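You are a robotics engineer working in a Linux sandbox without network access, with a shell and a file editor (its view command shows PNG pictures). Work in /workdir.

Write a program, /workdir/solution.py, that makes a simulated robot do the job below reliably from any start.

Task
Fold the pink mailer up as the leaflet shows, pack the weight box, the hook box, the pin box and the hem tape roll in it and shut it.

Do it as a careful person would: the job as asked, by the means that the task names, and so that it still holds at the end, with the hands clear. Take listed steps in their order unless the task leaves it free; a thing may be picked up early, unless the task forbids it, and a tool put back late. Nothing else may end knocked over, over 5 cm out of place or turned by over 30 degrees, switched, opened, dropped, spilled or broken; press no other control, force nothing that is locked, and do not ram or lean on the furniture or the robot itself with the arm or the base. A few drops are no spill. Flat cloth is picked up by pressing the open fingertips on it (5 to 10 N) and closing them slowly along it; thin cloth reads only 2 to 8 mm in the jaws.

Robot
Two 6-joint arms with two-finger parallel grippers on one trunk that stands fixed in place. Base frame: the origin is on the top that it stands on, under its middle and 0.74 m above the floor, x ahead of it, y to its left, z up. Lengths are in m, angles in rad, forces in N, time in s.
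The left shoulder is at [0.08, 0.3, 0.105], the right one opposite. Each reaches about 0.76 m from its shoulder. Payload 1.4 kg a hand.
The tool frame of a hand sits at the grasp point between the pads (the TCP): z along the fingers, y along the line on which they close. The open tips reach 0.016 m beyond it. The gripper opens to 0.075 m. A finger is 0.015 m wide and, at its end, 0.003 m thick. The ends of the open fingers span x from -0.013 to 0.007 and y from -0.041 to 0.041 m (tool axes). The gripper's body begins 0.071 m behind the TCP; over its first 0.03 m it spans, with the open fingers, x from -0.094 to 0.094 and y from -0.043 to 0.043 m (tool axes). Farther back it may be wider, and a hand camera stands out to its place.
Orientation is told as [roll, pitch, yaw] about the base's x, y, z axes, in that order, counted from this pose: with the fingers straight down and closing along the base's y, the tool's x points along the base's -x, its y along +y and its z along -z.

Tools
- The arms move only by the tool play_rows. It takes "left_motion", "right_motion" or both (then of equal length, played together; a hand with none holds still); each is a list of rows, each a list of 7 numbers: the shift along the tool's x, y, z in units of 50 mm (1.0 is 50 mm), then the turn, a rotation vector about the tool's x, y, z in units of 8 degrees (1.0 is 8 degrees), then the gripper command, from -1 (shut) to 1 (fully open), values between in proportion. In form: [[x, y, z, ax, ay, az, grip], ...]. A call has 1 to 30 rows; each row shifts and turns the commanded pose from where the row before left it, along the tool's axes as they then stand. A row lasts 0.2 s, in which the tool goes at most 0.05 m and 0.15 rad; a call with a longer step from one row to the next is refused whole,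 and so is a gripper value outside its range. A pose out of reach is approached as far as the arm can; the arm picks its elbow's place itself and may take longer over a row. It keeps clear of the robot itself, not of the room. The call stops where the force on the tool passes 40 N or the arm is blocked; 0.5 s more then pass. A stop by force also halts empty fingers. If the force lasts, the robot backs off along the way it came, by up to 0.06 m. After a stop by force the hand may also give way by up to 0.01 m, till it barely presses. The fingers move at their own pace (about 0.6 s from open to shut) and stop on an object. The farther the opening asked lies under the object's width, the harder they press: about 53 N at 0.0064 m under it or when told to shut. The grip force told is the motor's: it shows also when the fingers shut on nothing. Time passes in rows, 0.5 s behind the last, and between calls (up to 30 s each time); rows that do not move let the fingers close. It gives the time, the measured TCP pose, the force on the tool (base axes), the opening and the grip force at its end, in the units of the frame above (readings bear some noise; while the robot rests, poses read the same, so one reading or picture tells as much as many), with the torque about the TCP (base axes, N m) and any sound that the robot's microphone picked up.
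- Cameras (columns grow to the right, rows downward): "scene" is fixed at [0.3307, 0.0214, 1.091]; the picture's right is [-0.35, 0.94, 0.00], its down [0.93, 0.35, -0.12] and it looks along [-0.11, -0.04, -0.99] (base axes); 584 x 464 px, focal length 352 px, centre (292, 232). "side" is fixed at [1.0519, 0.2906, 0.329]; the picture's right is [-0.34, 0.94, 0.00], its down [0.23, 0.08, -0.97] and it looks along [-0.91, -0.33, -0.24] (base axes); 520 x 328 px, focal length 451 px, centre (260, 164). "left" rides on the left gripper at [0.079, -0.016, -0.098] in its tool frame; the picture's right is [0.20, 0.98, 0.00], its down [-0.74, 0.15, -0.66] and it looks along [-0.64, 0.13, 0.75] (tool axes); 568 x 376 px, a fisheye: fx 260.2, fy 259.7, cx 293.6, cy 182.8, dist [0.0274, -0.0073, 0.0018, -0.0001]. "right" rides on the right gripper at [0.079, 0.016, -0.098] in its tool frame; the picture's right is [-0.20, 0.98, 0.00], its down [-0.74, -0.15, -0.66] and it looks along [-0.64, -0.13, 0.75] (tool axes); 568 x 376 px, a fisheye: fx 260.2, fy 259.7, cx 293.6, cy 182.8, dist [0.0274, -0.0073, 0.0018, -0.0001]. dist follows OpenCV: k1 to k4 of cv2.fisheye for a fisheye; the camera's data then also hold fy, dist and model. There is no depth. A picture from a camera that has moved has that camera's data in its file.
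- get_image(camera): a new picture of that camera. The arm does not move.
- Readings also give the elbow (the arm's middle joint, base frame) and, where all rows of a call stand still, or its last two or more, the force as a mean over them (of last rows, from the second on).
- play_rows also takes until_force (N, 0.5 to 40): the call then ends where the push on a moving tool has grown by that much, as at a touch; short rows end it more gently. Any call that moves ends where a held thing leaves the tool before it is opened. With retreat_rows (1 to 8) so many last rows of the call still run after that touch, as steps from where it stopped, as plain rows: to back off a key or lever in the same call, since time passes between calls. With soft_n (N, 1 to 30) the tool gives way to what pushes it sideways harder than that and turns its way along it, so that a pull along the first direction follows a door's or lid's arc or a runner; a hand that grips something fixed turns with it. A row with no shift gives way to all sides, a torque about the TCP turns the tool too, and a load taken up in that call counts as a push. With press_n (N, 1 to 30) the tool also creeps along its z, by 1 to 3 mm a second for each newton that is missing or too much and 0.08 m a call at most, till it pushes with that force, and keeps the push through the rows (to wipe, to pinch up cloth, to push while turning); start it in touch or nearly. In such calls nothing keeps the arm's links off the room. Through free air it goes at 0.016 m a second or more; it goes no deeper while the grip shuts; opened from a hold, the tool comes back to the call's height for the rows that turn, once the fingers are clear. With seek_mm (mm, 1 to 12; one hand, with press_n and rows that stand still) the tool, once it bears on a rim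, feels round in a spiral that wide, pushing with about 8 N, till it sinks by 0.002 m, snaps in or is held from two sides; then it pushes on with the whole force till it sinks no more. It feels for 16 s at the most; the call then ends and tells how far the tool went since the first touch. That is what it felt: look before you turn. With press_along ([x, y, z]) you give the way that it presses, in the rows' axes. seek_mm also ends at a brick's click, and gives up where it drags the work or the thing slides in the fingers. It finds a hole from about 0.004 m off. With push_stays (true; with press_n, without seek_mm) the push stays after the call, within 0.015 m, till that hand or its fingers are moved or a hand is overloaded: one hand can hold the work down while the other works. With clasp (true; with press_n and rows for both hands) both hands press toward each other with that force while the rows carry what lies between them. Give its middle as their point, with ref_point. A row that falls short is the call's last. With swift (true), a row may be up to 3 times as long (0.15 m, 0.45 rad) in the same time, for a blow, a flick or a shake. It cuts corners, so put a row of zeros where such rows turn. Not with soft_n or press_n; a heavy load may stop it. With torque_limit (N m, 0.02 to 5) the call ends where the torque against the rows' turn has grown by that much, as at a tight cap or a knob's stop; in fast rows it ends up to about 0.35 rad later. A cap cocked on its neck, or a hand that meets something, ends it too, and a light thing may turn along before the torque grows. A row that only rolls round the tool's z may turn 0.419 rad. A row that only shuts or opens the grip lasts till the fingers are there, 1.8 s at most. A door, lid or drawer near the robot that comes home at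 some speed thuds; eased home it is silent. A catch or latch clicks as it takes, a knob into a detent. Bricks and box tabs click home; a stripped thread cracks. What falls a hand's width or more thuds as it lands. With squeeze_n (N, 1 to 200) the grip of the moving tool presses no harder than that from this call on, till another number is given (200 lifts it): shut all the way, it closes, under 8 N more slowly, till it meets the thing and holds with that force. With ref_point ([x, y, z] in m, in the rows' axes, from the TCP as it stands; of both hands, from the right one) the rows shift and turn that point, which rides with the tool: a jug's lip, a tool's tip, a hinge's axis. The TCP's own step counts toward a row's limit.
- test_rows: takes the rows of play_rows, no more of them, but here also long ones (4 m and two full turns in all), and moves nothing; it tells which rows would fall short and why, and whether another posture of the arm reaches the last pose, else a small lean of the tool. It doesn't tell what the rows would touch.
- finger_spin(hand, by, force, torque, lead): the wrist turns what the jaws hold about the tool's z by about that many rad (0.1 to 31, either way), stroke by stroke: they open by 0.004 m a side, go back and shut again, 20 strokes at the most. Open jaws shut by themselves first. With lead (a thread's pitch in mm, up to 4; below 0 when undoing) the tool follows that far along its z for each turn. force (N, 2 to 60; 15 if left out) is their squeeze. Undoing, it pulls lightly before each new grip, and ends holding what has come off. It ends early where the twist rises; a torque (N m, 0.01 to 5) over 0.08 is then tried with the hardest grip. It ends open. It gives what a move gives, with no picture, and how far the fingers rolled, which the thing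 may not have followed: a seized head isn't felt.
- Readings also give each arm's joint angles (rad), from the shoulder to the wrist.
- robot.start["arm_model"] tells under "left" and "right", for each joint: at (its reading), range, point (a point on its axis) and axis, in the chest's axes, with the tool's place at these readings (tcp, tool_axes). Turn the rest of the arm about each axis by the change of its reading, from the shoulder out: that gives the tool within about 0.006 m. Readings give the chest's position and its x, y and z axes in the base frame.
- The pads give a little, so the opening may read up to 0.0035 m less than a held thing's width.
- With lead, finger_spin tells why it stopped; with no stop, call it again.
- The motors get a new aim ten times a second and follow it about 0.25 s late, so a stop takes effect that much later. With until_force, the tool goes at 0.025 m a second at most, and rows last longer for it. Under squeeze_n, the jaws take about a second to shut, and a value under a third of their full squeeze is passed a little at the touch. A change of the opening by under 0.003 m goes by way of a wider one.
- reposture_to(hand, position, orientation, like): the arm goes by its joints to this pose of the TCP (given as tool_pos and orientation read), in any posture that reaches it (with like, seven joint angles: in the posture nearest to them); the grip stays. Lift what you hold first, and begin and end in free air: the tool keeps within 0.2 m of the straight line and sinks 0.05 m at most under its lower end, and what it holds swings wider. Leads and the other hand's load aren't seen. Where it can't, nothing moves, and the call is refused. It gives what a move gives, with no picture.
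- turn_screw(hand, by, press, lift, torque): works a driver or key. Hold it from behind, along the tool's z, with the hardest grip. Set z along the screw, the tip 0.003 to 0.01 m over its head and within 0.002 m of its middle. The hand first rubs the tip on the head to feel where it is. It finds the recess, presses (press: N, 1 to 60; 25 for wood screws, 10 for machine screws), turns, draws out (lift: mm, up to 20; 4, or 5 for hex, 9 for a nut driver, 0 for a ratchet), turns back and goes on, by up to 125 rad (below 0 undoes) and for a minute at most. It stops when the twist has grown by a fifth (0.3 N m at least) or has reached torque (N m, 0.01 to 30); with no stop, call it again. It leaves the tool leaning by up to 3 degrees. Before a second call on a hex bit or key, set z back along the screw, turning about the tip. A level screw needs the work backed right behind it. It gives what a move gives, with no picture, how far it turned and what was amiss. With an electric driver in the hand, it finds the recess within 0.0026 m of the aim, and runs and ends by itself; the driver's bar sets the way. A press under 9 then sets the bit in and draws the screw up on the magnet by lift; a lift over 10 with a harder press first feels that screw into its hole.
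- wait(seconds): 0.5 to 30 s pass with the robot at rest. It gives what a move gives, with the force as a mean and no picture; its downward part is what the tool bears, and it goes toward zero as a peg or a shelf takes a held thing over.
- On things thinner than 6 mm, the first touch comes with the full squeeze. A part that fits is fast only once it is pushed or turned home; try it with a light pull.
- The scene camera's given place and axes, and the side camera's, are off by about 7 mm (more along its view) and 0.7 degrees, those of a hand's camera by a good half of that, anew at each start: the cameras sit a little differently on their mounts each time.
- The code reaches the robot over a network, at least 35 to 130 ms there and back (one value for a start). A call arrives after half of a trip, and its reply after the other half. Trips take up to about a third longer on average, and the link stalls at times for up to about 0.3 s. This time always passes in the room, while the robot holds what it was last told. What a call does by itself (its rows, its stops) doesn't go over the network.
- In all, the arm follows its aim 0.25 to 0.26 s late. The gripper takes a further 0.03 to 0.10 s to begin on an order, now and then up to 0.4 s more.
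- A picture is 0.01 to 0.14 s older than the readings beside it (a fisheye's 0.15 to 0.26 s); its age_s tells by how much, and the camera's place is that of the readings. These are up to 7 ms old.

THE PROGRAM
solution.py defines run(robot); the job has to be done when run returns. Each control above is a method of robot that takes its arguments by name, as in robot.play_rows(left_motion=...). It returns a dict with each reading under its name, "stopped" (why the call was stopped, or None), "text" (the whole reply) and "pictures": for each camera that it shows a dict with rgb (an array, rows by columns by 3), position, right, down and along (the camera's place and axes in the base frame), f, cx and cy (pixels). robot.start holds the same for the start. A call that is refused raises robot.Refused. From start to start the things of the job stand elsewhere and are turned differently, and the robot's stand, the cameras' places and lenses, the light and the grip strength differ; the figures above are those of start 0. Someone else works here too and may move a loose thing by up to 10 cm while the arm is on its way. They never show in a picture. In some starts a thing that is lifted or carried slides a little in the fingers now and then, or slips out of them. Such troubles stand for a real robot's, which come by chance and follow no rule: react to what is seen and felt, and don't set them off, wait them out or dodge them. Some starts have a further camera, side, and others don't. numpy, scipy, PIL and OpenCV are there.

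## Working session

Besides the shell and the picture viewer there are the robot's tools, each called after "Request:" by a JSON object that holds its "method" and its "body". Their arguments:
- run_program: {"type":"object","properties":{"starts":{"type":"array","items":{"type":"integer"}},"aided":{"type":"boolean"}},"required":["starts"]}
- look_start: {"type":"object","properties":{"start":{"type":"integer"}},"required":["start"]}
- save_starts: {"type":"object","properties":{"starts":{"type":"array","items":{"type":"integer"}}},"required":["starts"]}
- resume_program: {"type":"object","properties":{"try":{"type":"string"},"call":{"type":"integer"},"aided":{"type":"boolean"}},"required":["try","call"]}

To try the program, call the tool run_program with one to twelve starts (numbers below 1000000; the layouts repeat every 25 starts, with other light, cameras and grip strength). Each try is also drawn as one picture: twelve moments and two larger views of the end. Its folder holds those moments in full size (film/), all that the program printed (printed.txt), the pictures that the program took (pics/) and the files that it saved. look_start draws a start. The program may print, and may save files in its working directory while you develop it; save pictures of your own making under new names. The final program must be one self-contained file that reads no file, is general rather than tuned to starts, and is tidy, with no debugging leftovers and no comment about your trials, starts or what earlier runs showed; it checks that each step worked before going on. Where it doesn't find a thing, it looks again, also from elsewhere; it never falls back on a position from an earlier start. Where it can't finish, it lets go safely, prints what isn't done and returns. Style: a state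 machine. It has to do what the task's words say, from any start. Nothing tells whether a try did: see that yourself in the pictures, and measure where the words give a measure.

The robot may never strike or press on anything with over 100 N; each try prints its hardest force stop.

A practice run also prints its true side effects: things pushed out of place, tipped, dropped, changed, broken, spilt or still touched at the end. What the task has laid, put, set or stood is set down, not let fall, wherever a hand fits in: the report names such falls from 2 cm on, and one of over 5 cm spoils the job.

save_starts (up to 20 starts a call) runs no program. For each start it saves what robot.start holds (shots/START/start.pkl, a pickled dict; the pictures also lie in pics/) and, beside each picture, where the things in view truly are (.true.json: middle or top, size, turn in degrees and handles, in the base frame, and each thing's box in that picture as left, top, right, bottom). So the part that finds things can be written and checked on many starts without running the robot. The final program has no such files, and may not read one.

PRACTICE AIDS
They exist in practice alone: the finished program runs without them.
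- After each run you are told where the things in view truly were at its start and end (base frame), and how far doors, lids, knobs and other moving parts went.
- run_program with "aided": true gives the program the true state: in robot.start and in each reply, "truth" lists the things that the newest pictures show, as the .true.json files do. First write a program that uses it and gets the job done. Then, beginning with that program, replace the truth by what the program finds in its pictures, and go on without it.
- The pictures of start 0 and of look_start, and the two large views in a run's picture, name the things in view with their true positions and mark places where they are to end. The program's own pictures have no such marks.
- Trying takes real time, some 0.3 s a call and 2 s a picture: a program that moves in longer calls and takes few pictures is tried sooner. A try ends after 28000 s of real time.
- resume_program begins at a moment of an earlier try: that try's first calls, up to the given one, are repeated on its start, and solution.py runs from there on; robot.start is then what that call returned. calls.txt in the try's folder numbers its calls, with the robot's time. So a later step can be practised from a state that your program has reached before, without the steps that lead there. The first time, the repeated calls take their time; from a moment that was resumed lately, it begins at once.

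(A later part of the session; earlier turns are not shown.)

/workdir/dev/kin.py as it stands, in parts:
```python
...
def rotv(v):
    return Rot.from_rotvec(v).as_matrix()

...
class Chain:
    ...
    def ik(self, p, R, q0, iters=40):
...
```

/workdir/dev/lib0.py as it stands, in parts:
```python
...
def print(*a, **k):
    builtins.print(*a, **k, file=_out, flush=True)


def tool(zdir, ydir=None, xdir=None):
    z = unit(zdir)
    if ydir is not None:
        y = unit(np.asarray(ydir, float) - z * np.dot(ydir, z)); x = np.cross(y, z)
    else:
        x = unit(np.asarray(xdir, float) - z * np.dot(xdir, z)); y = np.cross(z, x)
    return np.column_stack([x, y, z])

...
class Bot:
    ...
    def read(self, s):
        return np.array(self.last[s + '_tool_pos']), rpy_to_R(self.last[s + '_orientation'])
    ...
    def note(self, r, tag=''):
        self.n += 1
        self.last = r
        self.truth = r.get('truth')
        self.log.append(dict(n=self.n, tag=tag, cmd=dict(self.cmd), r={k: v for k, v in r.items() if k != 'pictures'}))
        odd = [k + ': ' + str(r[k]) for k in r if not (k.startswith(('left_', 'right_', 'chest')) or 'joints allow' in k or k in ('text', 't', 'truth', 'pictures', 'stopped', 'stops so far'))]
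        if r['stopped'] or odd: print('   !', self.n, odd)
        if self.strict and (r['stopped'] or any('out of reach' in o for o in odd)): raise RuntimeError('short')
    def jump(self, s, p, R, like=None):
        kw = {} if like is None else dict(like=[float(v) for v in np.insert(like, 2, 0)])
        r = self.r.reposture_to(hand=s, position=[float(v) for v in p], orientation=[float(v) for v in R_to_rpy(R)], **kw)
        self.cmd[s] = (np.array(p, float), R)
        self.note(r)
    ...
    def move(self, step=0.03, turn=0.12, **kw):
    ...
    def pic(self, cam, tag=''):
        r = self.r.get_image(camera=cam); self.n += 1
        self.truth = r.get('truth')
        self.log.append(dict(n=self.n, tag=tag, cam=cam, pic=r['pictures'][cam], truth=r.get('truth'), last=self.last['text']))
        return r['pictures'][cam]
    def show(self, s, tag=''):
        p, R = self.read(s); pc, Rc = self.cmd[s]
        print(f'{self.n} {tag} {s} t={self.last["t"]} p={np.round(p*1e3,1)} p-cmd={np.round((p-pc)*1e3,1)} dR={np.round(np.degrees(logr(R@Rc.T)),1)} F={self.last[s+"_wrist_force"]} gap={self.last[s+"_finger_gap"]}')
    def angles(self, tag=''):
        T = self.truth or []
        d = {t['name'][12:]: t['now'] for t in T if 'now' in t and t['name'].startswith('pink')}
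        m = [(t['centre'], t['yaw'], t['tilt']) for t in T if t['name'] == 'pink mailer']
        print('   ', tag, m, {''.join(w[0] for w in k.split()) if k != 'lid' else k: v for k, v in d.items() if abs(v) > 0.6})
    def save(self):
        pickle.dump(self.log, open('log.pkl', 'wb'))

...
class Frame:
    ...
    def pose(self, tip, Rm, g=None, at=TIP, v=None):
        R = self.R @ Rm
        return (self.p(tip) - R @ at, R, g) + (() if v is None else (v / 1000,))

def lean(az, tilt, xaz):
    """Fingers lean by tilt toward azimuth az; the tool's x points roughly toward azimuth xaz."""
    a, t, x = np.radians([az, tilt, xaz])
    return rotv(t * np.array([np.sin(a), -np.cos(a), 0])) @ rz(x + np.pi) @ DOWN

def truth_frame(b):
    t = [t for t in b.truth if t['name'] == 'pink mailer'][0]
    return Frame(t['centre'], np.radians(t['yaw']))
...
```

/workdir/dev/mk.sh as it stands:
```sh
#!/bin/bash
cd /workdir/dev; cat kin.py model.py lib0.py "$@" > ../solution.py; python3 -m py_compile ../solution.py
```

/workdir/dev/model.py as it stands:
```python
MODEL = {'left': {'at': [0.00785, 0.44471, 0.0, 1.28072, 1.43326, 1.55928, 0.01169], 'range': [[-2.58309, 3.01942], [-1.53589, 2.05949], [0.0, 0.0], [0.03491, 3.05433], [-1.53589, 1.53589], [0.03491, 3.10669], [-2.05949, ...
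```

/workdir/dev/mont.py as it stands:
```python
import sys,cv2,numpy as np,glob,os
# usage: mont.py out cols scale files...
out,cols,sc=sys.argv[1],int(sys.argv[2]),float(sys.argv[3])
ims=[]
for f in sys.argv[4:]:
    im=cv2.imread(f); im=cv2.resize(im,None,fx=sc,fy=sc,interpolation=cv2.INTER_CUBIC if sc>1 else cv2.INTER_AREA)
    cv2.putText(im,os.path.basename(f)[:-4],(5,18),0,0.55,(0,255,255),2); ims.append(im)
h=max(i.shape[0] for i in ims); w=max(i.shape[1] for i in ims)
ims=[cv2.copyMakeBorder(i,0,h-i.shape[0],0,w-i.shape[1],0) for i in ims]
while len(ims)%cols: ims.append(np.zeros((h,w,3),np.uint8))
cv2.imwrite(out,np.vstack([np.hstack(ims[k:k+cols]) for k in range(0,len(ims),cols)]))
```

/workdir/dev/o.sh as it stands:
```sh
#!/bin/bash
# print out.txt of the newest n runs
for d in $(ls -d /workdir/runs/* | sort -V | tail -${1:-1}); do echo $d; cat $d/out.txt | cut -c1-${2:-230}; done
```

```bash
cd /workdir
cd dev; cat > e6.py <<'EOF'
def run(robot):
    b=Bot(robot); b.truth=robot.start['truth']
    try:
        F=truth_frame(b)
        R=lean(20,10,200)
        b.jump('right',*F.pose([0,60,60],R)[:2]); b.move(right=[F.pose([0,60,16],R,-1),F.pose([0,60,-5],R,-1,v=3),F.pose([0,-45,-5],R,v=8),F.pose([0,-35,40],R,v=10)]); b.angles()
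        F=truth_frame(b)
        ga=np.radians(35)
        R0=tool([np.sin(ga),np.cos(ga),0],xdir=[-1,0,0])
        def P(th,r,g=None,v=None,dz=0):
            Rx=rotv([-np.radians(th),0,0])
            return F.pose(np.array([-30,-64,1.5+dz])+Rx@np.array([0,-r,0]),Rx@R0,g,v=v)
        b.move(right=[P(60,100,0.2),P(25,100),P(0,100)]); b.move(right=[P(0,30,v=10)]); b.pic('right'); b.angles()
        th=0
        for An in [15,40,70,100,130,150]:
            b.move(right=[P(th,30,-1)]); b.move(right=[P(a,30,dz=-3) for a in np.linspace(th,An,max(2,int(An-th)//7))[1:]]); b.show('right'); print(b.last['right_ft_torque'],end=''); b.angles('hold %d'%An)
            b.move(right=[P(An,30,0.6)]); b.move(right=[P(An,95,v=15)]); b.angles('free')
            b.note(robot.wait(seconds=2)); b.angles('later')
            th=[t['now'] for t in b.truth if t['name'].endswith('front wall')][0]; F=truth_frame(b)
            b.move(right=[P(th,95,0.2),P(th,30,v=15)])
        b.pic('side')
    finally:
        b.save()
EOF
./mk.sh e6.py; python3 - <<'EOF'
import sys,os; os.chdir('/workdir/dev'); exec(open('kin.py').read()+open('model.py').read()+open('lib0.py').read())
c=Chain(MODEL['right'],np.array([0,0,.105]))
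F=Frame([0.29,-0.021],np.radians(45)); ga=np.radians(35)
R0=tool([np.sin(ga),np.cos(ga),0],xdir=[-1,0,0]); q=c.at
for th,r in [(60,100),(25,100),(0,100),(0,30),(40,30),(90,30),(130,30),(150,30),(150,95)]:
    Rx=rotv([-np.radians(th),0,0])
    p,Rr,_=F.pose(np.array([-30,-64,1.5])+Rx@np.array([0,-r,0]),Rx@R0); q,e=c.ik(p,Rr,q,100); builtins.print(th,r,np.round(q,2),round(e,4))
EOF
```

```text
60 100 [ 0.22  0.06  1.99  0.73  0.86 -0.27] 0.0
25 100 [-0.03  0.69  1.63  1.23  0.39 -0.7 ] 0.0
0 100 [-0.08  1.49  0.56  1.54  0.24 -1.49] 0.2657
0 30 [ 0.06  1.19  1.46  1.54  0.12 -1.49] 0.1071
40 30 [ 0.17  0.32  2.14  0.49  0.57 -0.22] 0.0
90 30 [ 0.67 -0.12  2.35  0.31  1.51 -0.09] 0.0
130 30 [ 1.16  0.07  2.37  0.21  2.34 -0.06] 0.0
150 30 [ 1.3   0.31  2.32  0.16  2.69 -0.07] 0.0
150 95 [1.45 0.38 2.03 0.7  2.72 0.28] 0.0
```

```bash
cd /workdir; ls; ls dev runs | head -100
```

```text
__pycache__
dev
pics
runs
shots
solution.py
start0
dev:
all0.py
e1.py
e2.py
e3.py
e4.py
e5.py
e6.py
kin.py
lib0.py
mk.sh
model.py
mont.py
o.sh
out.txt
ws.py

runs:
003_start4
004_start4
005_start4
006_start4
007_start4
008_start4
009_start4
010_start4
011_start4
012_start2
012_start20
012_start4
012_start7
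013_start4
014_start4
```

```bash
cd /workdir/dev; cat kin.py; cat lib0.py; cat mk.sh o.sh; cat e6.py; cat e5.py
```

```text
import numpy as np
from scipy.spatial.transform import Rotation as Rot

DOWN = np.diag([-1.0, 1.0, -1.0])

def unit(v):
    v = np.asarray(v, float)
    return v / np.linalg.norm(v)

def rotv(v):
    return Rot.from_rotvec(v).as_matrix()

def logr(R):
    return Rot.from_matrix(R).as_rotvec()

def rpy_to_R(rpy):
    return Rot.from_euler('xyz', rpy).as_matrix() @ DOWN

def R_to_rpy(R):
    return Rot.from_matrix(R @ DOWN).as_euler('xyz')

def axis_rot(a, t):
    K = np.array([[0, -a[2], a[1]], [a[2], 0, -a[0]], [-a[1], a[0], 0]])
    return np.eye(3) + np.sin(t) * K + (1 - np.cos(t)) * K @ K

class Chain:
    USED = [0, 1, 3, 4, 5, 6]
    def __init__(self, model, chest):
        u = self.USED
        self.at = np.array(model['at'])[u]
        self.lim = np.array(model['range'])[u]
        self.pt = np.array(model['point'])[u] + chest
        self.ax = np.array([unit(model['axis'][i]) for i in u])
        self.tcp = np.array(model['tcp']) + chest
        self.R0 = Rot.from_matrix(np.array(model['tool_axes']).T).as_matrix()
    def fk(self, q, full=False):
        R, t = np.eye(3), np.zeros(3)
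        pts, axs = [], []
        for i in range(6):
            pts.append(R @ self.pt[i] + t); axs.append(R @ self.ax[i])
            Ri = axis_rot(self.ax[i], q[i] - self.at[i])
            t = t + R @ (self.pt[i] - Ri @ self.pt[i]); R = R @ Ri
        p = R @ self.tcp + t
        if full:
            return p, R @ self.R0, np.array(pts), np.array(axs)
        return p, R @ self.R0
    def ik(self, p, R, q0, iters=40):
        q = np.array(q0, float)
        for _ in range(iters):
            pc, Rc, pts, axs = self.fk(q, True)
            e = np.r_[p - pc, 0.2 * logr(R @ Rc.T)]
            if np.linalg.norm(e) < 1e-4: break
            J = np.vstack([np.cross(axs, pc - pts).T, 0.2 * axs.T])
            dq = J.T @ np.linalg.solve(J @ J.T + 1e-4 * np.eye(6), e)
            q = np.clip(q + dq * min(1, 0.5 / np.abs(dq).max()), self.lim[:, 0], self.lim[:, 1])
        return q, np.linalg.norm(e)
import pickle, json
SIDES = ('left', 'right')
_out = open('out.txt', 'w')
import builtins
def print(*a, **k):
    builtins.print(*a, **k, file=_out, flush=True)


def tool(zdir, ydir=None, xdir=None):
    z = unit(zdir)
    if ydir is not None:
        y = unit(np.asarray(ydir, float) - z * np.dot(ydir, z)); x = np.cross(y, z)
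    else:
        x = unit(np.asarray(xdir, float) - z * np.dot(xdir, z)); y = np.cross(z, x)
    return np.column_stack([x, y, z])

def rz(a):
    return rotv([0, 0, a])

class Bot:
    def __init__(self, robot):
        self.r = robot
        self.last = robot.start
        m = robot.start.get('arm_model') or MODEL
        self.chain = {s: Chain(m[s], np.array([0, 0, 0.105])) for s in SIDES}
        self.cmd = {s: self.read(s) for s in SIDES}
        self.grip = {s: min(1, self.last[s + '_finger_gap'] / 0.075 * 2 - 1) for s in SIDES}
        self.log = []
        self.n = 0; self.strict = True
    def read(self, s):
        return np.array(self.last[s + '_tool_pos']), rpy_to_R(self.last[s + '_orientation'])
    def q(self, s):
        return np.array(self.last[s + '_joint angles'])[Chain.USED]
    def note(self, r, tag=''):
        self.n += 1
        self.last = r
        self.truth = r.get('truth')
        self.log.append(dict(n=self.n, tag=tag, cmd=dict(self.cmd), r={k: v for k, v in r.items() if k != 'pictures'}))
        odd = [k + ': ' + str(r[k]) for k in r if not (k.startswith(('left_', 'right_', 'chest')) or 'joints allow' in k or k in ('text', 't', 'truth', 'pictures', 'stopped', 'stops so far'))]
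        if r['stopped'] or odd: print('   !', self.n, odd)
        if self.strict and (r['stopped'] or any('out of reach' in o for o in odd)): raise RuntimeError('short')
    def jump(self, s, p, R, like=None):
        kw = {} if like is None else dict(like=[float(v) for v in np.insert(like, 2, 0)])
        r = self.r.reposture_to(hand=s, position=[float(v) for v in p], orientation=[float(v) for v in R_to_rpy(R)], **kw)
        self.cmd[s] = (np.array(p, float), R)
        self.note(r)
    def dense(self, s, way, step, turn):
        p, R = self.cmd[s]; g = self.grip[s]; out = []
        for w in way:
            p1 = np.array(w[0], float) if w[0] is not None else p
            R1 = w[1] if len(w) > 1 and w[1] is not None else R
            g = w[2] if len(w) > 2 and w[2] is not None else g
            st = w[3] if len(w) > 3 else step
            v = logr(R.T @ R1)
            n = max(1, int(np.ceil(max(np.linalg.norm(p1 - p) / st, np.linalg.norm(v) / turn))))
            out += [(p + (p1 - p) * k / n, R @ rotv(v * k / n), g) for k in range(1, n + 1)]
            p, R = p1, R1
        return out
    def move(self, step=0.03, turn=0.12, **kw):
        ways = {s: self.dense(s, kw.pop(s), step, turn) for s in SIDES if s in kw}
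        for s, w in ways.items():
            q = self.q(s)
            for k, (p1, R1, g) in enumerate(w):
                q, e = self.chain[s].ik(p1, R1, q)
                if e > 1e-3: print('   ik', s, k, np.round(q, 2), round(e, 4)); break
        n = max(len(w) for w in ways.values())
        for w in ways.values(): w += [w[-1]] * (n - len(w))
        for i in range(0, n, 30):
            args = {}
            for s, w in ways.items():
                p, R = self.cmd[s]; rows = []
                for p1, R1, g in w[i:i + 30]:
                    rows.append([float(v) for v in np.r_[R.T @ (p1 - p) / 0.05, logr(R.T @ R1) / np.radians(8), g]])
                    p, R = p1, R1
                self.cmd[s] = (p, R); self.grip[s] = g; args[s + '_motion'] = rows
            self.note(self.r.play_rows(**args, **kw))
            if self.last['stopped']: break
        return self.last
    def pic(self, cam, tag=''):
        r = self.r.get_image(camera=cam); self.n += 1
        self.truth = r.get('truth')
        self.log.append(dict(n=self.n, tag=tag, cam=cam, pic=r['pictures'][cam], truth=r.get('truth'), last=self.last['text']))
        return r['pictures'][cam]
    def show(self, s, tag=''):
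        p, R = self.read(s); pc, Rc = self.cmd[s]
        print(f'{self.n} {tag} {s} t={self.last["t"]} p={np.round(p*1e3,1)} p-cmd={np.round((p-pc)*1e3,1)} dR={np.round(np.degrees(logr(R@Rc.T)),1)} F={self.last[s+"_wrist_force"]} gap={self.last[s+"_finger_gap"]}')
    def angles(self, tag=''):
        T = self.truth or []
        d = {t['name'][12:]: t['now'] for t in T if 'now' in t and t['name'].startswith('pink')}
        m = [(t['centre'], t['yaw'], t['tilt']) for t in T if t['name'] == 'pink mailer']
        print('   ', tag, m, {''.join(w[0] for w in k.split()) if k != 'lid' else k: v for k, v in d.items() if abs(v) > 0.6})
    def save(self):
        pickle.dump(self.log, open('log.pkl', 'wb'))

TIP = np.array([-0.003, 0, 0.016])
class Frame:
    def __init__(self, c, yaw):
        self.c = np.array([c[0], c[1], 0.0]); self.R = rz(yaw); self.yaw = yaw
    def p(self, v):
        return self.c + self.R @ (np.asarray(v, float) / 1000)
    def inv(self, p):
        return self.R.T @ (np.asarray(p) - self.c) * 1000
    def pose(self, tip, Rm, g=None, at=TIP, v=None):
        R = self.R @ Rm
        return (self.p(tip) - R @ at, R, g) + (() if v is None else (v / 1000,))

def lean(az, tilt, xaz):
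    """Fingers lean by tilt toward azimuth az; the tool's x points roughly toward azimuth xaz."""
    a, t, x = np.radians([az, tilt, xaz])
    return rotv(t * np.array([np.sin(a), -np.cos(a), 0])) @ rz(x + np.pi) @ DOWN

def truth_frame(b):
    t = [t for t in b.truth if t['name'] == 'pink mailer'][0]
    return Frame(t['centre'], np.radians(t['yaw']))
def tipm(b, s, F):
    p, R = b.read(s); return np.round(F.inv(p + R @ TIP), 1)
#!/bin/bash
cd /workdir/dev; cat kin.py model.py lib0.py "$@" > ../solution.py; python3 -m py_compile ../solution.py
#!/bin/bash
# print out.txt of the newest n runs
for d in $(ls -d /workdir/runs/* | sort -V | tail -${1:-1}); do echo $d; cat $d/out.txt | cut -c1-${2:-230}; done
def run(robot):
    b=Bot(robot); b.truth=robot.start['truth']
    try:
        F=truth_frame(b)
        R=lean(20,10,200)
        b.jump('right',*F.pose([0,60,60],R)[:2]); b.move(right=[F.pose([0,60,16],R,-1),F.pose([0,60,-5],R,-1,v=3),F.pose([0,-45,-5],R,v=8),F.pose([0,-35,40],R,v=10)]); b.angles()
        F=truth_frame(b)
        ga=np.radians(35)
        R0=tool([np.sin(ga),np.cos(ga),0],xdir=[-1,0,0])
        def P(th,r,g=None,v=None,dz=0):
            Rx=rotv([-np.radians(th),0,0])
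            return F.pose(np.array([-30,-64,1.5+dz])+Rx@np.array([0,-r,0]),Rx@R0,g,v=v)
        b.move(right=[P(60,100,0.2),P(25,100),P(0,100)]); b.move(right=[P(0,30,v=10)]); b.pic('right'); b.angles()
        th=0
        for An in [15,40,70,100,130,150]:
            b.move(right=[P(th,30,-1)]); b.move(right=[P(a,30,dz=-3) for a in np.linspace(th,An,max(2,int(An-th)//7))[1:]]); b.show('right'); print(b.last['right_ft_torque'],end=''); b.angles('hold %d'%An)
            b.move(right=[P(An,30,0.6)]); b.move(right=[P(An,95,v=15)]); b.angles('free')
            b.note(robot.wait(seconds=2)); b.angles('later')
            th=[t['now'] for t in b.truth if t['name'].endswith('front wall')][0]; F=truth_frame(b)
            b.move(right=[P(th,95,0.2),P(th,30,v=15)])
        b.pic('side')
    finally:
        b.save()
def run(robot):
    b=Bot(robot); b.truth=robot.start['truth']
    try:
        F=truth_frame(b)
        RL=lean(-120,25,60)
        b.jump('left',*F.pose([-40,0,80],RL)[:2]); b.move(left=[F.pose([-40,0,16],RL,-1),F.pose([-40,0,-14],RL,-1,v=3)]); b.show('left')
        A=np.array([-0.003,0.039,0.016]); R=lean(0,14,-90); g=1
        print(R[:,1])
        def st(*tips):
            b.move(right=[F.pose(tip[:3],R,g,at=A,v=tip[3]) for tip in tips]); p,Rr=b.read('right'); print(np.round(tips[-1]),np.round(F.inv(p+Rr@A)),b.last['right_wrist_force'],end=' '); b.angles()
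        b.jump('right',*F.pose([-250,0,30],R,at=A)[:2])
        st([-250,0,8,20],[-250,0,-6,3],[-208,0,-5,4]); b.pic('right')
        def arc(a,r=110,v=4): return [-98-r*np.cos(np.radians(a)),0,r*np.sin(np.radians(a)),v]
        for a in [5,10,15,20,25,30,35,40]: st(arc(a))
        b.pic('side')
        st(arc(40,150,10))
        b.note(robot.wait(seconds=2)); b.angles('later')
    finally:
        b.save()
```

View /workdir/start0/pics/000_scene.png

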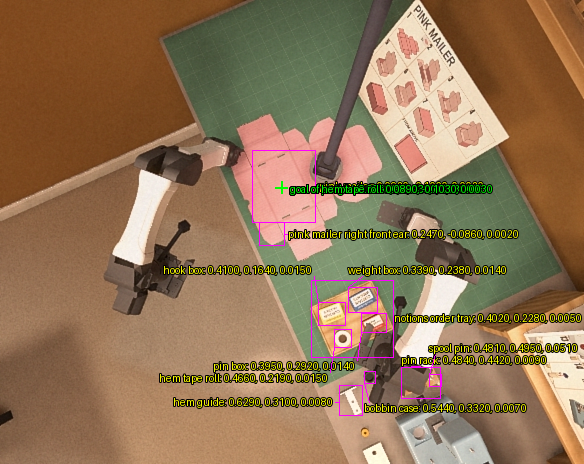

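View /workdir/start0/pics/000_side.png

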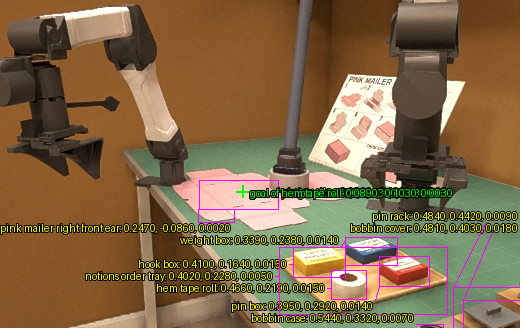

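```bash
cd /workdir; ls pics shots/4/pics; cat dev/model.py; python3 -c "
import json
d=json.load(open('shots/4/pics/'+[f for f in __import__('os').listdir('shots/4/pics') if 'scene' in f and 'true' in f][0]))
for t in (d if isinstance(d,list) else d.get('things',d)): print(t)
" | cut -c1-400
```

```text
pics:
a.png
b.png
c.png
m0.png
m12.png
m18.png
m6.png

shots/4/pics:
000_left.json
000_left.png
000_left.true.json
000_right.json
000_right.png
000_right.true.json
000_scene.json
000_scene.png
000_scene.true.json
000_side.json
000_side.png
000_side.true.json
MODEL = {'left': {'at': [0.00785, 0.44471, 0.0, 1.28072, 1.43326, 1.55928, 0.01169], 'range': [[-2.58309, 3.01942], [-1.53589, 2.05949], [0.0, 0.0], [0.03491, 3.05433], [-1.53589, 1.53589], [0.03491, 3.10669], [-2.05949, 2.05949]], 'point': [[0.06, 0.3, -0.0409], [0.08, 0.2998, 0.0], [0.08, 0.2998, 0.0], [0.1936, 0.2989, 0.2384], [0.4449, 0.2969, 0.2599], [0.4831, 0.2967, 0.1853], [0.443, 0.2966, 0.1507]], 'axis': [[0.0, 0.0, -1.0], [0.0079, 1.0, 0.0], [0.0, 0.0, 0.0], [0.0079, 1.0, 0.0], [0.0079, 1.0, 0.0], [0.9998, -0.0079, -0.0171], [0.0172, 0.0114, 0.9998]], 'slides': [False, False, False, False, False, False, False], 'tcp': [0.3968, 0.2949, 0.0204], 'tool_axes': [[-0.9998, -0.0038, 0.0172], [-0.004, 0.9999, -0.0113], [-0.0172, -0.0114, -0.9998]]}, 'right': {'at': [0.00908, 0.44436, 0.0, 1.30446, 1.40586, 1.56312, 0.01047], 'range': [[-2.58309, 3.01942], [-1.53589, 2.05949], [0.0, 0.0], [0.03491, 3.05433], [-1.53589, 1.53589], [0.03491, 3.10669], [-2.05949, 2.05949]], 'point': [[0.06, -0.3, -0.0409], [0.08, -0.2998, 0.0], [0.08, -0.2998, 0.0], [0.1935, -0.2988, 0.2384], [0.4452, -0.2965, 0.2541], [0.4837, -0.2961, 0.1796], [0.4438, -0.2962, 0.1448]], 'axis': [[0.0, 0.0, 1.0], [-0.0091, 1.0, 0.0], [0.0, 0.0, 0.0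], [-0.0091, 1.0, 0.0], [-0.0091, 1.0, 0.0], [-0.9999, -0.0091, 0.013], [-0.0131, 0.0075, -0.9999]], 'slides': [False, False, False, False, False, False, False], 'tcp': [0.3981, -0.2952, 0.0144], 'tool_axes': [[-0.9999, 0.0014, 0.0131], [0.0015, 1.0, 0.0075], [-0.0131, 0.0075, -0.9999]]}}
{'name': 'pink mailer', 'centre': [0.233, 0.035, 0.002], 'size': [0.196, 0.128, 0.003], 'yaw': 45.0, 'tilt': 0, 'foot_top_z': [0.0, 0.003], 'box': [209, 217, 295, 284]}
{'name': 'weight box', 'centre': [0.544, 0.328, 0.014], 'size': [0.072, 0.046, 0.018], 'yaw': -137.0, 'tilt': 0, 'foot_top_z': [0.005, 0.023], 'box': [397, 284, 430, 310]}
{'name': 'pink mailer inside', 'top': [0.231, 0.038, 0.003], 'size': [0.152, 0.101], 'yaw': 45.0}
{'name': 'hook box', 'centre': [0.465, 0.264, 0.015], 'size': [0.068, 0.046, 0.02], 'yaw': -144.0, 'tilt': 0, 'foot_top_z': [0.005, 0.025], 'box': [359, 269, 388, 296]}
{'name': 'pin box', 'centre': [0.593, 0.267, 0.014], 'size': [0.06, 0.04, 0.018], 'yaw': -139.0, 'tilt': 0, 'foot_top_z': [0.005, 0.023], 'box': [389, 314, 418, 337]}
{'name': 'hem tape roll', 'centre': [0.514, 0.202, 0.015], 'size': [0.048, 0.048, 0.02], 'yaw': -141.0, 'tilt': 0, 'foot_top_z': [0.005, 0.025], 'box': [355, 302, 375, 322]}
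{'name': 'pink mailer right inner wall', 'centre': [0.376, 0.178, 0.002], 'handles': [[0.393, 0.195, 0.002]], 'moves': 'turns', 'axis': [0.71, -0.71, 0.0], 'pivot': [0.354, 0.156, 0.002], 'now': 0.0, 'shut_open': [90.0, 0.0], 'box': [310, 244, 345, 295]}
{'name': 'notions order tray', 'centre': [0.529, 0.265, 0.005], 'size': [0.205, 0.16, 0.009], 'yaw': -141.0, 'tilt': 0, 'foot_top_z': [0.0, 0.009], 'box': [341, 262, 436, 348]}
{'name': 'pink mailer right wall top', 'centre': [0.351, 0.153, 0.002], 'moves': 'turns', 'axis': [0.71, -0.71, 0.0], 'pivot': [0.349, 0.151, 0.002], 'now': 0.0, 'shut_open': [90.0, 0.0], 'box': [308, 244, 322, 290]}
{'name': 'pink mailer right back ear', 'centre': [0.253, 0.19, 0.002], 'handles': [[0.273, 0.204, 0.002]], 'moves': 'turns', 'axis': [0.71, -0.71, 0.0], 'pivot': [0.232, 0.171, 0.002], 'now': 0.0, 'shut_open': [90.0, 0.0], 'box': [295, 213, 321, 240]}
{'name': 'pink mailer right outer wall', 'centre': [0.326, 0.128, 0.002], 'moves': 'turns', 'axis': [0.71, -0.71, 0.0], 'pivot': [0.303, 0.105, 0.002], 'now': 0.0, 'shut_open': [90.0, 0.0], 'box': [283, 236, 320, 291]}
{'name': 'pink mailer right lid wing', 'centre': [0.176, 0.25, 0.002], 'handles': [[0.183, 0.276, 0.002]], 'moves': 'turns', 'axis': [0.71, -0.71, 0.0], 'pivot': [0.161, 0.231, 0.002], 'now': 0.0, 'shut_open': [90.0, 0.0], 'box': [298, 170, 327, 211]}
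{'name': 'pink mailer right front ear', 'centre': [0.388, 0.055, 0.002], 'handles': [[0.402, 0.075, 0.002]], 'moves': 'turns', 'axis': [0.71, -0.71, 0.0], 'pivot': [0.369, 0.034, 0.002], 'now': -0.0, 'shut_open': [90.0, 0.0], 'box': [275, 285, 303, 310]}
{'name': 'pink mailer left front ear', 'centre': [0.213, -0.119, 0.002], 'handles': [[0.194, -0.133, 0.002]], 'moves': 'turns', 'axis': [-0.71, 0.71, 0.0], 'pivot': [0.235, -0.101, 0.002], 'now': -0.0, 'shut_open': [90.0, 0.0], 'box': [183, 261, 210, 288]}
{'name': 'pink mailer front wall', 'centre': [0.301, -0.033, 0.002], 'moves': 'turns', 'axis': [-0.71, -0.71, 0.0], 'pivot': [0.279, -0.01, 0.002], 'now': 0.0, 'shut_open': [90.0, 0.0], 'box': [203, 265, 282, 308]}
{'name': 'pink mailer back wall', 'centre': [0.165, 0.104, 0.002], 'moves': 'turns', 'axis': [0.71, 0.71, 0.0], 'pivot': [0.188, 0.081, 0.002], 'now': -0.0, 'shut_open': [90.0, 0.0], 'box': [224, 194, 301, 236]}
```

```bash
cd /workdir/dev; cat > s1.py <<'E'
exec(open('kin.py').read()); exec(open('model.py').read()); exec(open('lib0.py').read().replace("_out = open('out.txt', 'w')","import sys;_out=sys.stdout"))
ch=Chain(MODEL['right'],np.array([0,0,.105]))
F=Frame(np.array([.233,.035])+np.array([.707,-.707])*.08,np.radians(45))
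for x in (-30,20,60):
  for g in (20,35,50,60):
    ga=np.radians(g)
    R0=tool([np.sin(ga),np.cos(ga),0],xdir=[-1,0,0])
    q=np.array([0,.44,1.3,1.4,1.56,0]); s=''
    for th,r in [(60,100),(25,100),(0,100),(0,30),(45,30),(90,30),(90,95),(130,30),(130,95),(150,30),(150,95)]:
        Rx=rotv([-np.radians(th),0,0])
        p,R,_=F.pose(np.array([x,-64,1.5])+Rx@np.array([0,-r,0]),Rx@R0)
        q,e=ch.ik(p,R,q,100); s+=' ok' if e<1e-3 else ' X%d'%np.argmin(np.minimum(q-ch.lim[:,0],ch.lim[:,1]-q))
    print(x,g,s)
E
python3 s1.py
```

```text
-30 20  ok X3 X3 X3 ok ok ok ok ok ok ok
-30 35  ok ok X3 X3 ok ok ok ok ok ok ok
-30 50  ok ok X3 X3 ok ok ok ok ok ok ok
-30 60  ok ok X3 X3 ok ok ok ok ok ok ok
20 20  ok X3 X3 X3 ok ok ok ok ok ok ok
20 35  ok ok X3 X3 ok ok ok ok ok ok ok
20 50  ok ok ok X3 ok ok ok ok ok ok ok
20 60  ok ok X3 X3 ok ok ok ok ok ok ok
60 20  ok X3 X3 X3 ok ok ok ok ok ok ok
60 35  ok ok X3 X4 ok ok ok ok ok ok ok
60 50  ok ok ok X3 ok ok ok ok ok ok ok
60 60  ok ok X3 X3 ok ok ok ok ok ok ok
```

```bash
cd /workdir/dev; cat > e6.py <<'E'
def run(robot):
    b=Bot(robot); b.truth=robot.start['truth']
    try:
        F=truth_frame(b)
        R=lean(20,10,200)
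        b.jump('right',*F.pose([0,60,60],R)[:2]); b.move(right=[F.pose([0,60,16],R,-1),F.pose([0,60,-5],R,-1,v=3),F.pose([0,-45,-5],R,v=8),F.pose([0,-35,40],R,v=10)]); b.angles()
        F=truth_frame(b)
        ga=np.radians(35)
        R0=tool([np.sin(ga),np.cos(ga),0],xdir=[-1,0,0])
        def P(th,r,g=None,v=None,dz=0,to=None):
            Rx=rotv([-np.radians(th),0,0]); Ro=Rx if to is None else rotv([-np.radians(to),0,0])
            return F.pose(np.array([20,-64,1.5+dz])+Rx@np.array([0,-r,0]),Ro@R0,g,v=v)
        b.move(right=[P(60,100,0.2),P(25,100),P(0,100,to=25)]); b.move(right=[P(0,45,v=10,to=25)]); b.pic('right'); b.angles()
        b.move(right=[P(10,40,-1,to=25,v=3)]); b.angles('grip')
        th=25
        for An in [30,50,75,100,130,150]:
            b.move(right=[P(th,35,-1)]); b.move(right=[P(a,35,dz=-3) for a in np.linspace(th,An,max(2,int(An-th)//7))[1:]]); b.show('right'); print(b.last['right_ft_torque'],end=''); b.angles('hold %d'%An)
            b.move(right=[P(An,35,1)]); b.angles('open'); b.move(right=[P(An,95,v=15)]); b.angles('free')
            b.note(robot.wait(seconds=2)); b.angles('later')
            th=[t['now'] for t in b.truth if t['name'].endswith('front wall')][0]; F=truth_frame(b)
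            b.move(right=[P(th,95,0.2,to=max(th,25)),P(th,40,v=15,to=max(th,25))]); b.move(right=[P(th,40,-1,to=max(th,25))]); th=max(th,25)
        b.pic('side')
    finally:
        b.save()
E
./mk.sh e6.py
```

```text
(no output)
```

Request:
{"method": "run_program", "body": {"starts": [4], "aided": true}}

```text
start 4: the program crashed; ended at 85 s after 45 calls; force stops 0; side effects: hem mailer is still touched; picture: runs/015_start4/film.png
truly, at the start (base frame, m): pink mailer middle [0.233, 0.035, 0.002], turned 45.0 degrees; weight box middle [0.544, 0.328, 0.014], turned -137.0 degrees; pink mailer inside top [0.231, 0.038, 0.003], turned 45.0 degrees; hook box middle [0.465, 0.264, 0.015], turned -144.0 degrees; pin box middle [0.593, 0.267, 0.014], turned -139.0 degrees; hem tape roll middle [0.514, 0.202, 0.015], turned -141.0 degrees; pink mailer right inner wall middle [0.376, 0.178, 0.002], turned to 0.0 degrees (shut 90.0, open 0.0); notions order tray middle [0.529, 0.265, 0.005], turned -141.0 degrees; pink mailer right wall top middle [0.351, 0.153, 0.002], turned to 0.0 degrees (shut 90.0, open 0.0); pink mailer right back ear middle [0.253, 0.19, 0.002], turned to 0.0 degrees (shut 90.0, open 0.0); pink mailer right outer wall middle [0.326, 0.128, 0.002], turned to 0.0 degrees (shut 90.0, open 0.0); pink mailer right lid wing middle [0.176, 0.25, 0.002], turned to 0.0 degrees (shut 90.0, open 0.0); pink mailer right front ear middle [0.388, 0.055, 0.002], turned to -0.0 degrees (shut 90.0, open 0.0); pink mailer left front ear middle [0.213, -0.119, 0.002], turned to -0.0 degrees (shut 90.0, open 0.0); pink mailer front wall middle [0.301, -0.033, 0.002], turned to 0.0 degrees (shut 90.0, open 0.0); pink mailer back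 wall middle [0.165, 0.104, 0.002], turned to -0.0 degrees (shut 90.0, open 0.0)
truly, at the end (base frame, m): pink mailer middle [0.19, 0.101, 0.002], turned 43.0 degrees; weight box middle [0.544, 0.328, 0.014], turned -137.0 degrees; pink mailer inside top [0.187, 0.103, 0.003], turned 43.0 degrees; hook box middle [0.465, 0.264, 0.015], turned -144.0 degrees; pin box middle [0.593, 0.267, 0.014], turned -139.0 degrees; hem tape roll middle [0.514, 0.202, 0.015], turned -141.0 degrees; pink mailer front wall middle [0.24, 0.046, 0.032], turned to 71.8 degrees (shut 90.0, open 0.0); pink mailer right front ear middle [0.331, 0.13, 0.031], turned to 0.2 degrees (shut 90.0, open 0.0); pink mailer right outer wall middle [0.286, 0.189, 0.002], turned to 0.0 degrees (shut 90.0, open 0.0); pink mailer left front ear middle [0.149, -0.037, 0.031], turned to 0.2 degrees (shut 90.0, open 0.0); pink mailer right inner wall middle [0.339, 0.237, 0.002], turned to 0.0 degrees (shut 90.0, open 0.0); pink mailer back wall middle [0.125, 0.172, 0.002], turned to 0.0 degrees (shut 90.0, open 0.0); pink mailer left outer wall middle [0.093, 0.012, 0.002], turned to 0.0 degrees (shut 90.0, open 0.0); pink mailer right wall top middle [0.313, 0.213, 0.002], turned to 0.0 degrees (shut 90.0, open 0.0); notions order tray middle [0.529, 0.265, 0.005], turned -141.0 degrees; pink mailer right back ear middle [0.217, 0.254, 0.002], turned to 1.0 degrees (shut 90.0, open 0.0)
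truly, parts that move: pink mailer right inner wall turns from 90 (shut) to 0 (open) degrees: 0 at the start, 0 to 0 on the way, 0 at the end; pink mailer right wall top turns from 90 (shut) to 0 (open) degrees: 0 at the start, 0 to 0 on the way, 0 at the end; pink mailer right back ear turns from 90 (shut) to 0 (open) degrees: 0 at the start, 0 to 1.2 on the way, 1 at the end; pink mailer right outer wall turns from 90 (shut) to 0 (open) degrees: 0 at the start, 0 to 1.9 on the way, 0 at the end; pink mailer right lid wing turns from 90 (shut) to 0 (open) degrees: 0 at the start, 0 to 1.1 on the way, 1.1 at the end; pink mailer right front ear turns from 90 (shut) to 0 (open) degrees: -0 at the start, -7.6 to 1.2 on the way, 0.2 at the end; pink mailer left front ear turns from 90 (shut) to 0 (open) degrees: -0 at the start, -7.6 to 1 on the way, 0.2 at the end; pink mailer front wall turns from 90 (shut) to 0 (open) degrees: 0 at the start, 0 to 142 on the way, 71.8 at the end
Traceback (most recent call last):
  File "solution.py", line 191, in run
    b.move(right=[P(An,35,1)]); b.angles('open'); b.move(right=[P(An,95,v=15)]); b.angles('free')
                                                  ~~~~~~^^^^^^^^^^^^^^^^^^^^^^^
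  File "solution.py", line 133, in move
    self.note(self.r.play_rows(**args, **kw))
    ~~~~~~~~~^^^^^^^^^^^^^^^^^^^^^^^^^^^^^^^^
  File "solution.py", line 98, in note
    if self.strict and (r['stopped'] or any('out of reach' in o for o in odd)): raise RuntimeError('short')
                                                                                ^^^^^^^^^^^^^^^^^^^^^^^^^^^
RuntimeError: short
```

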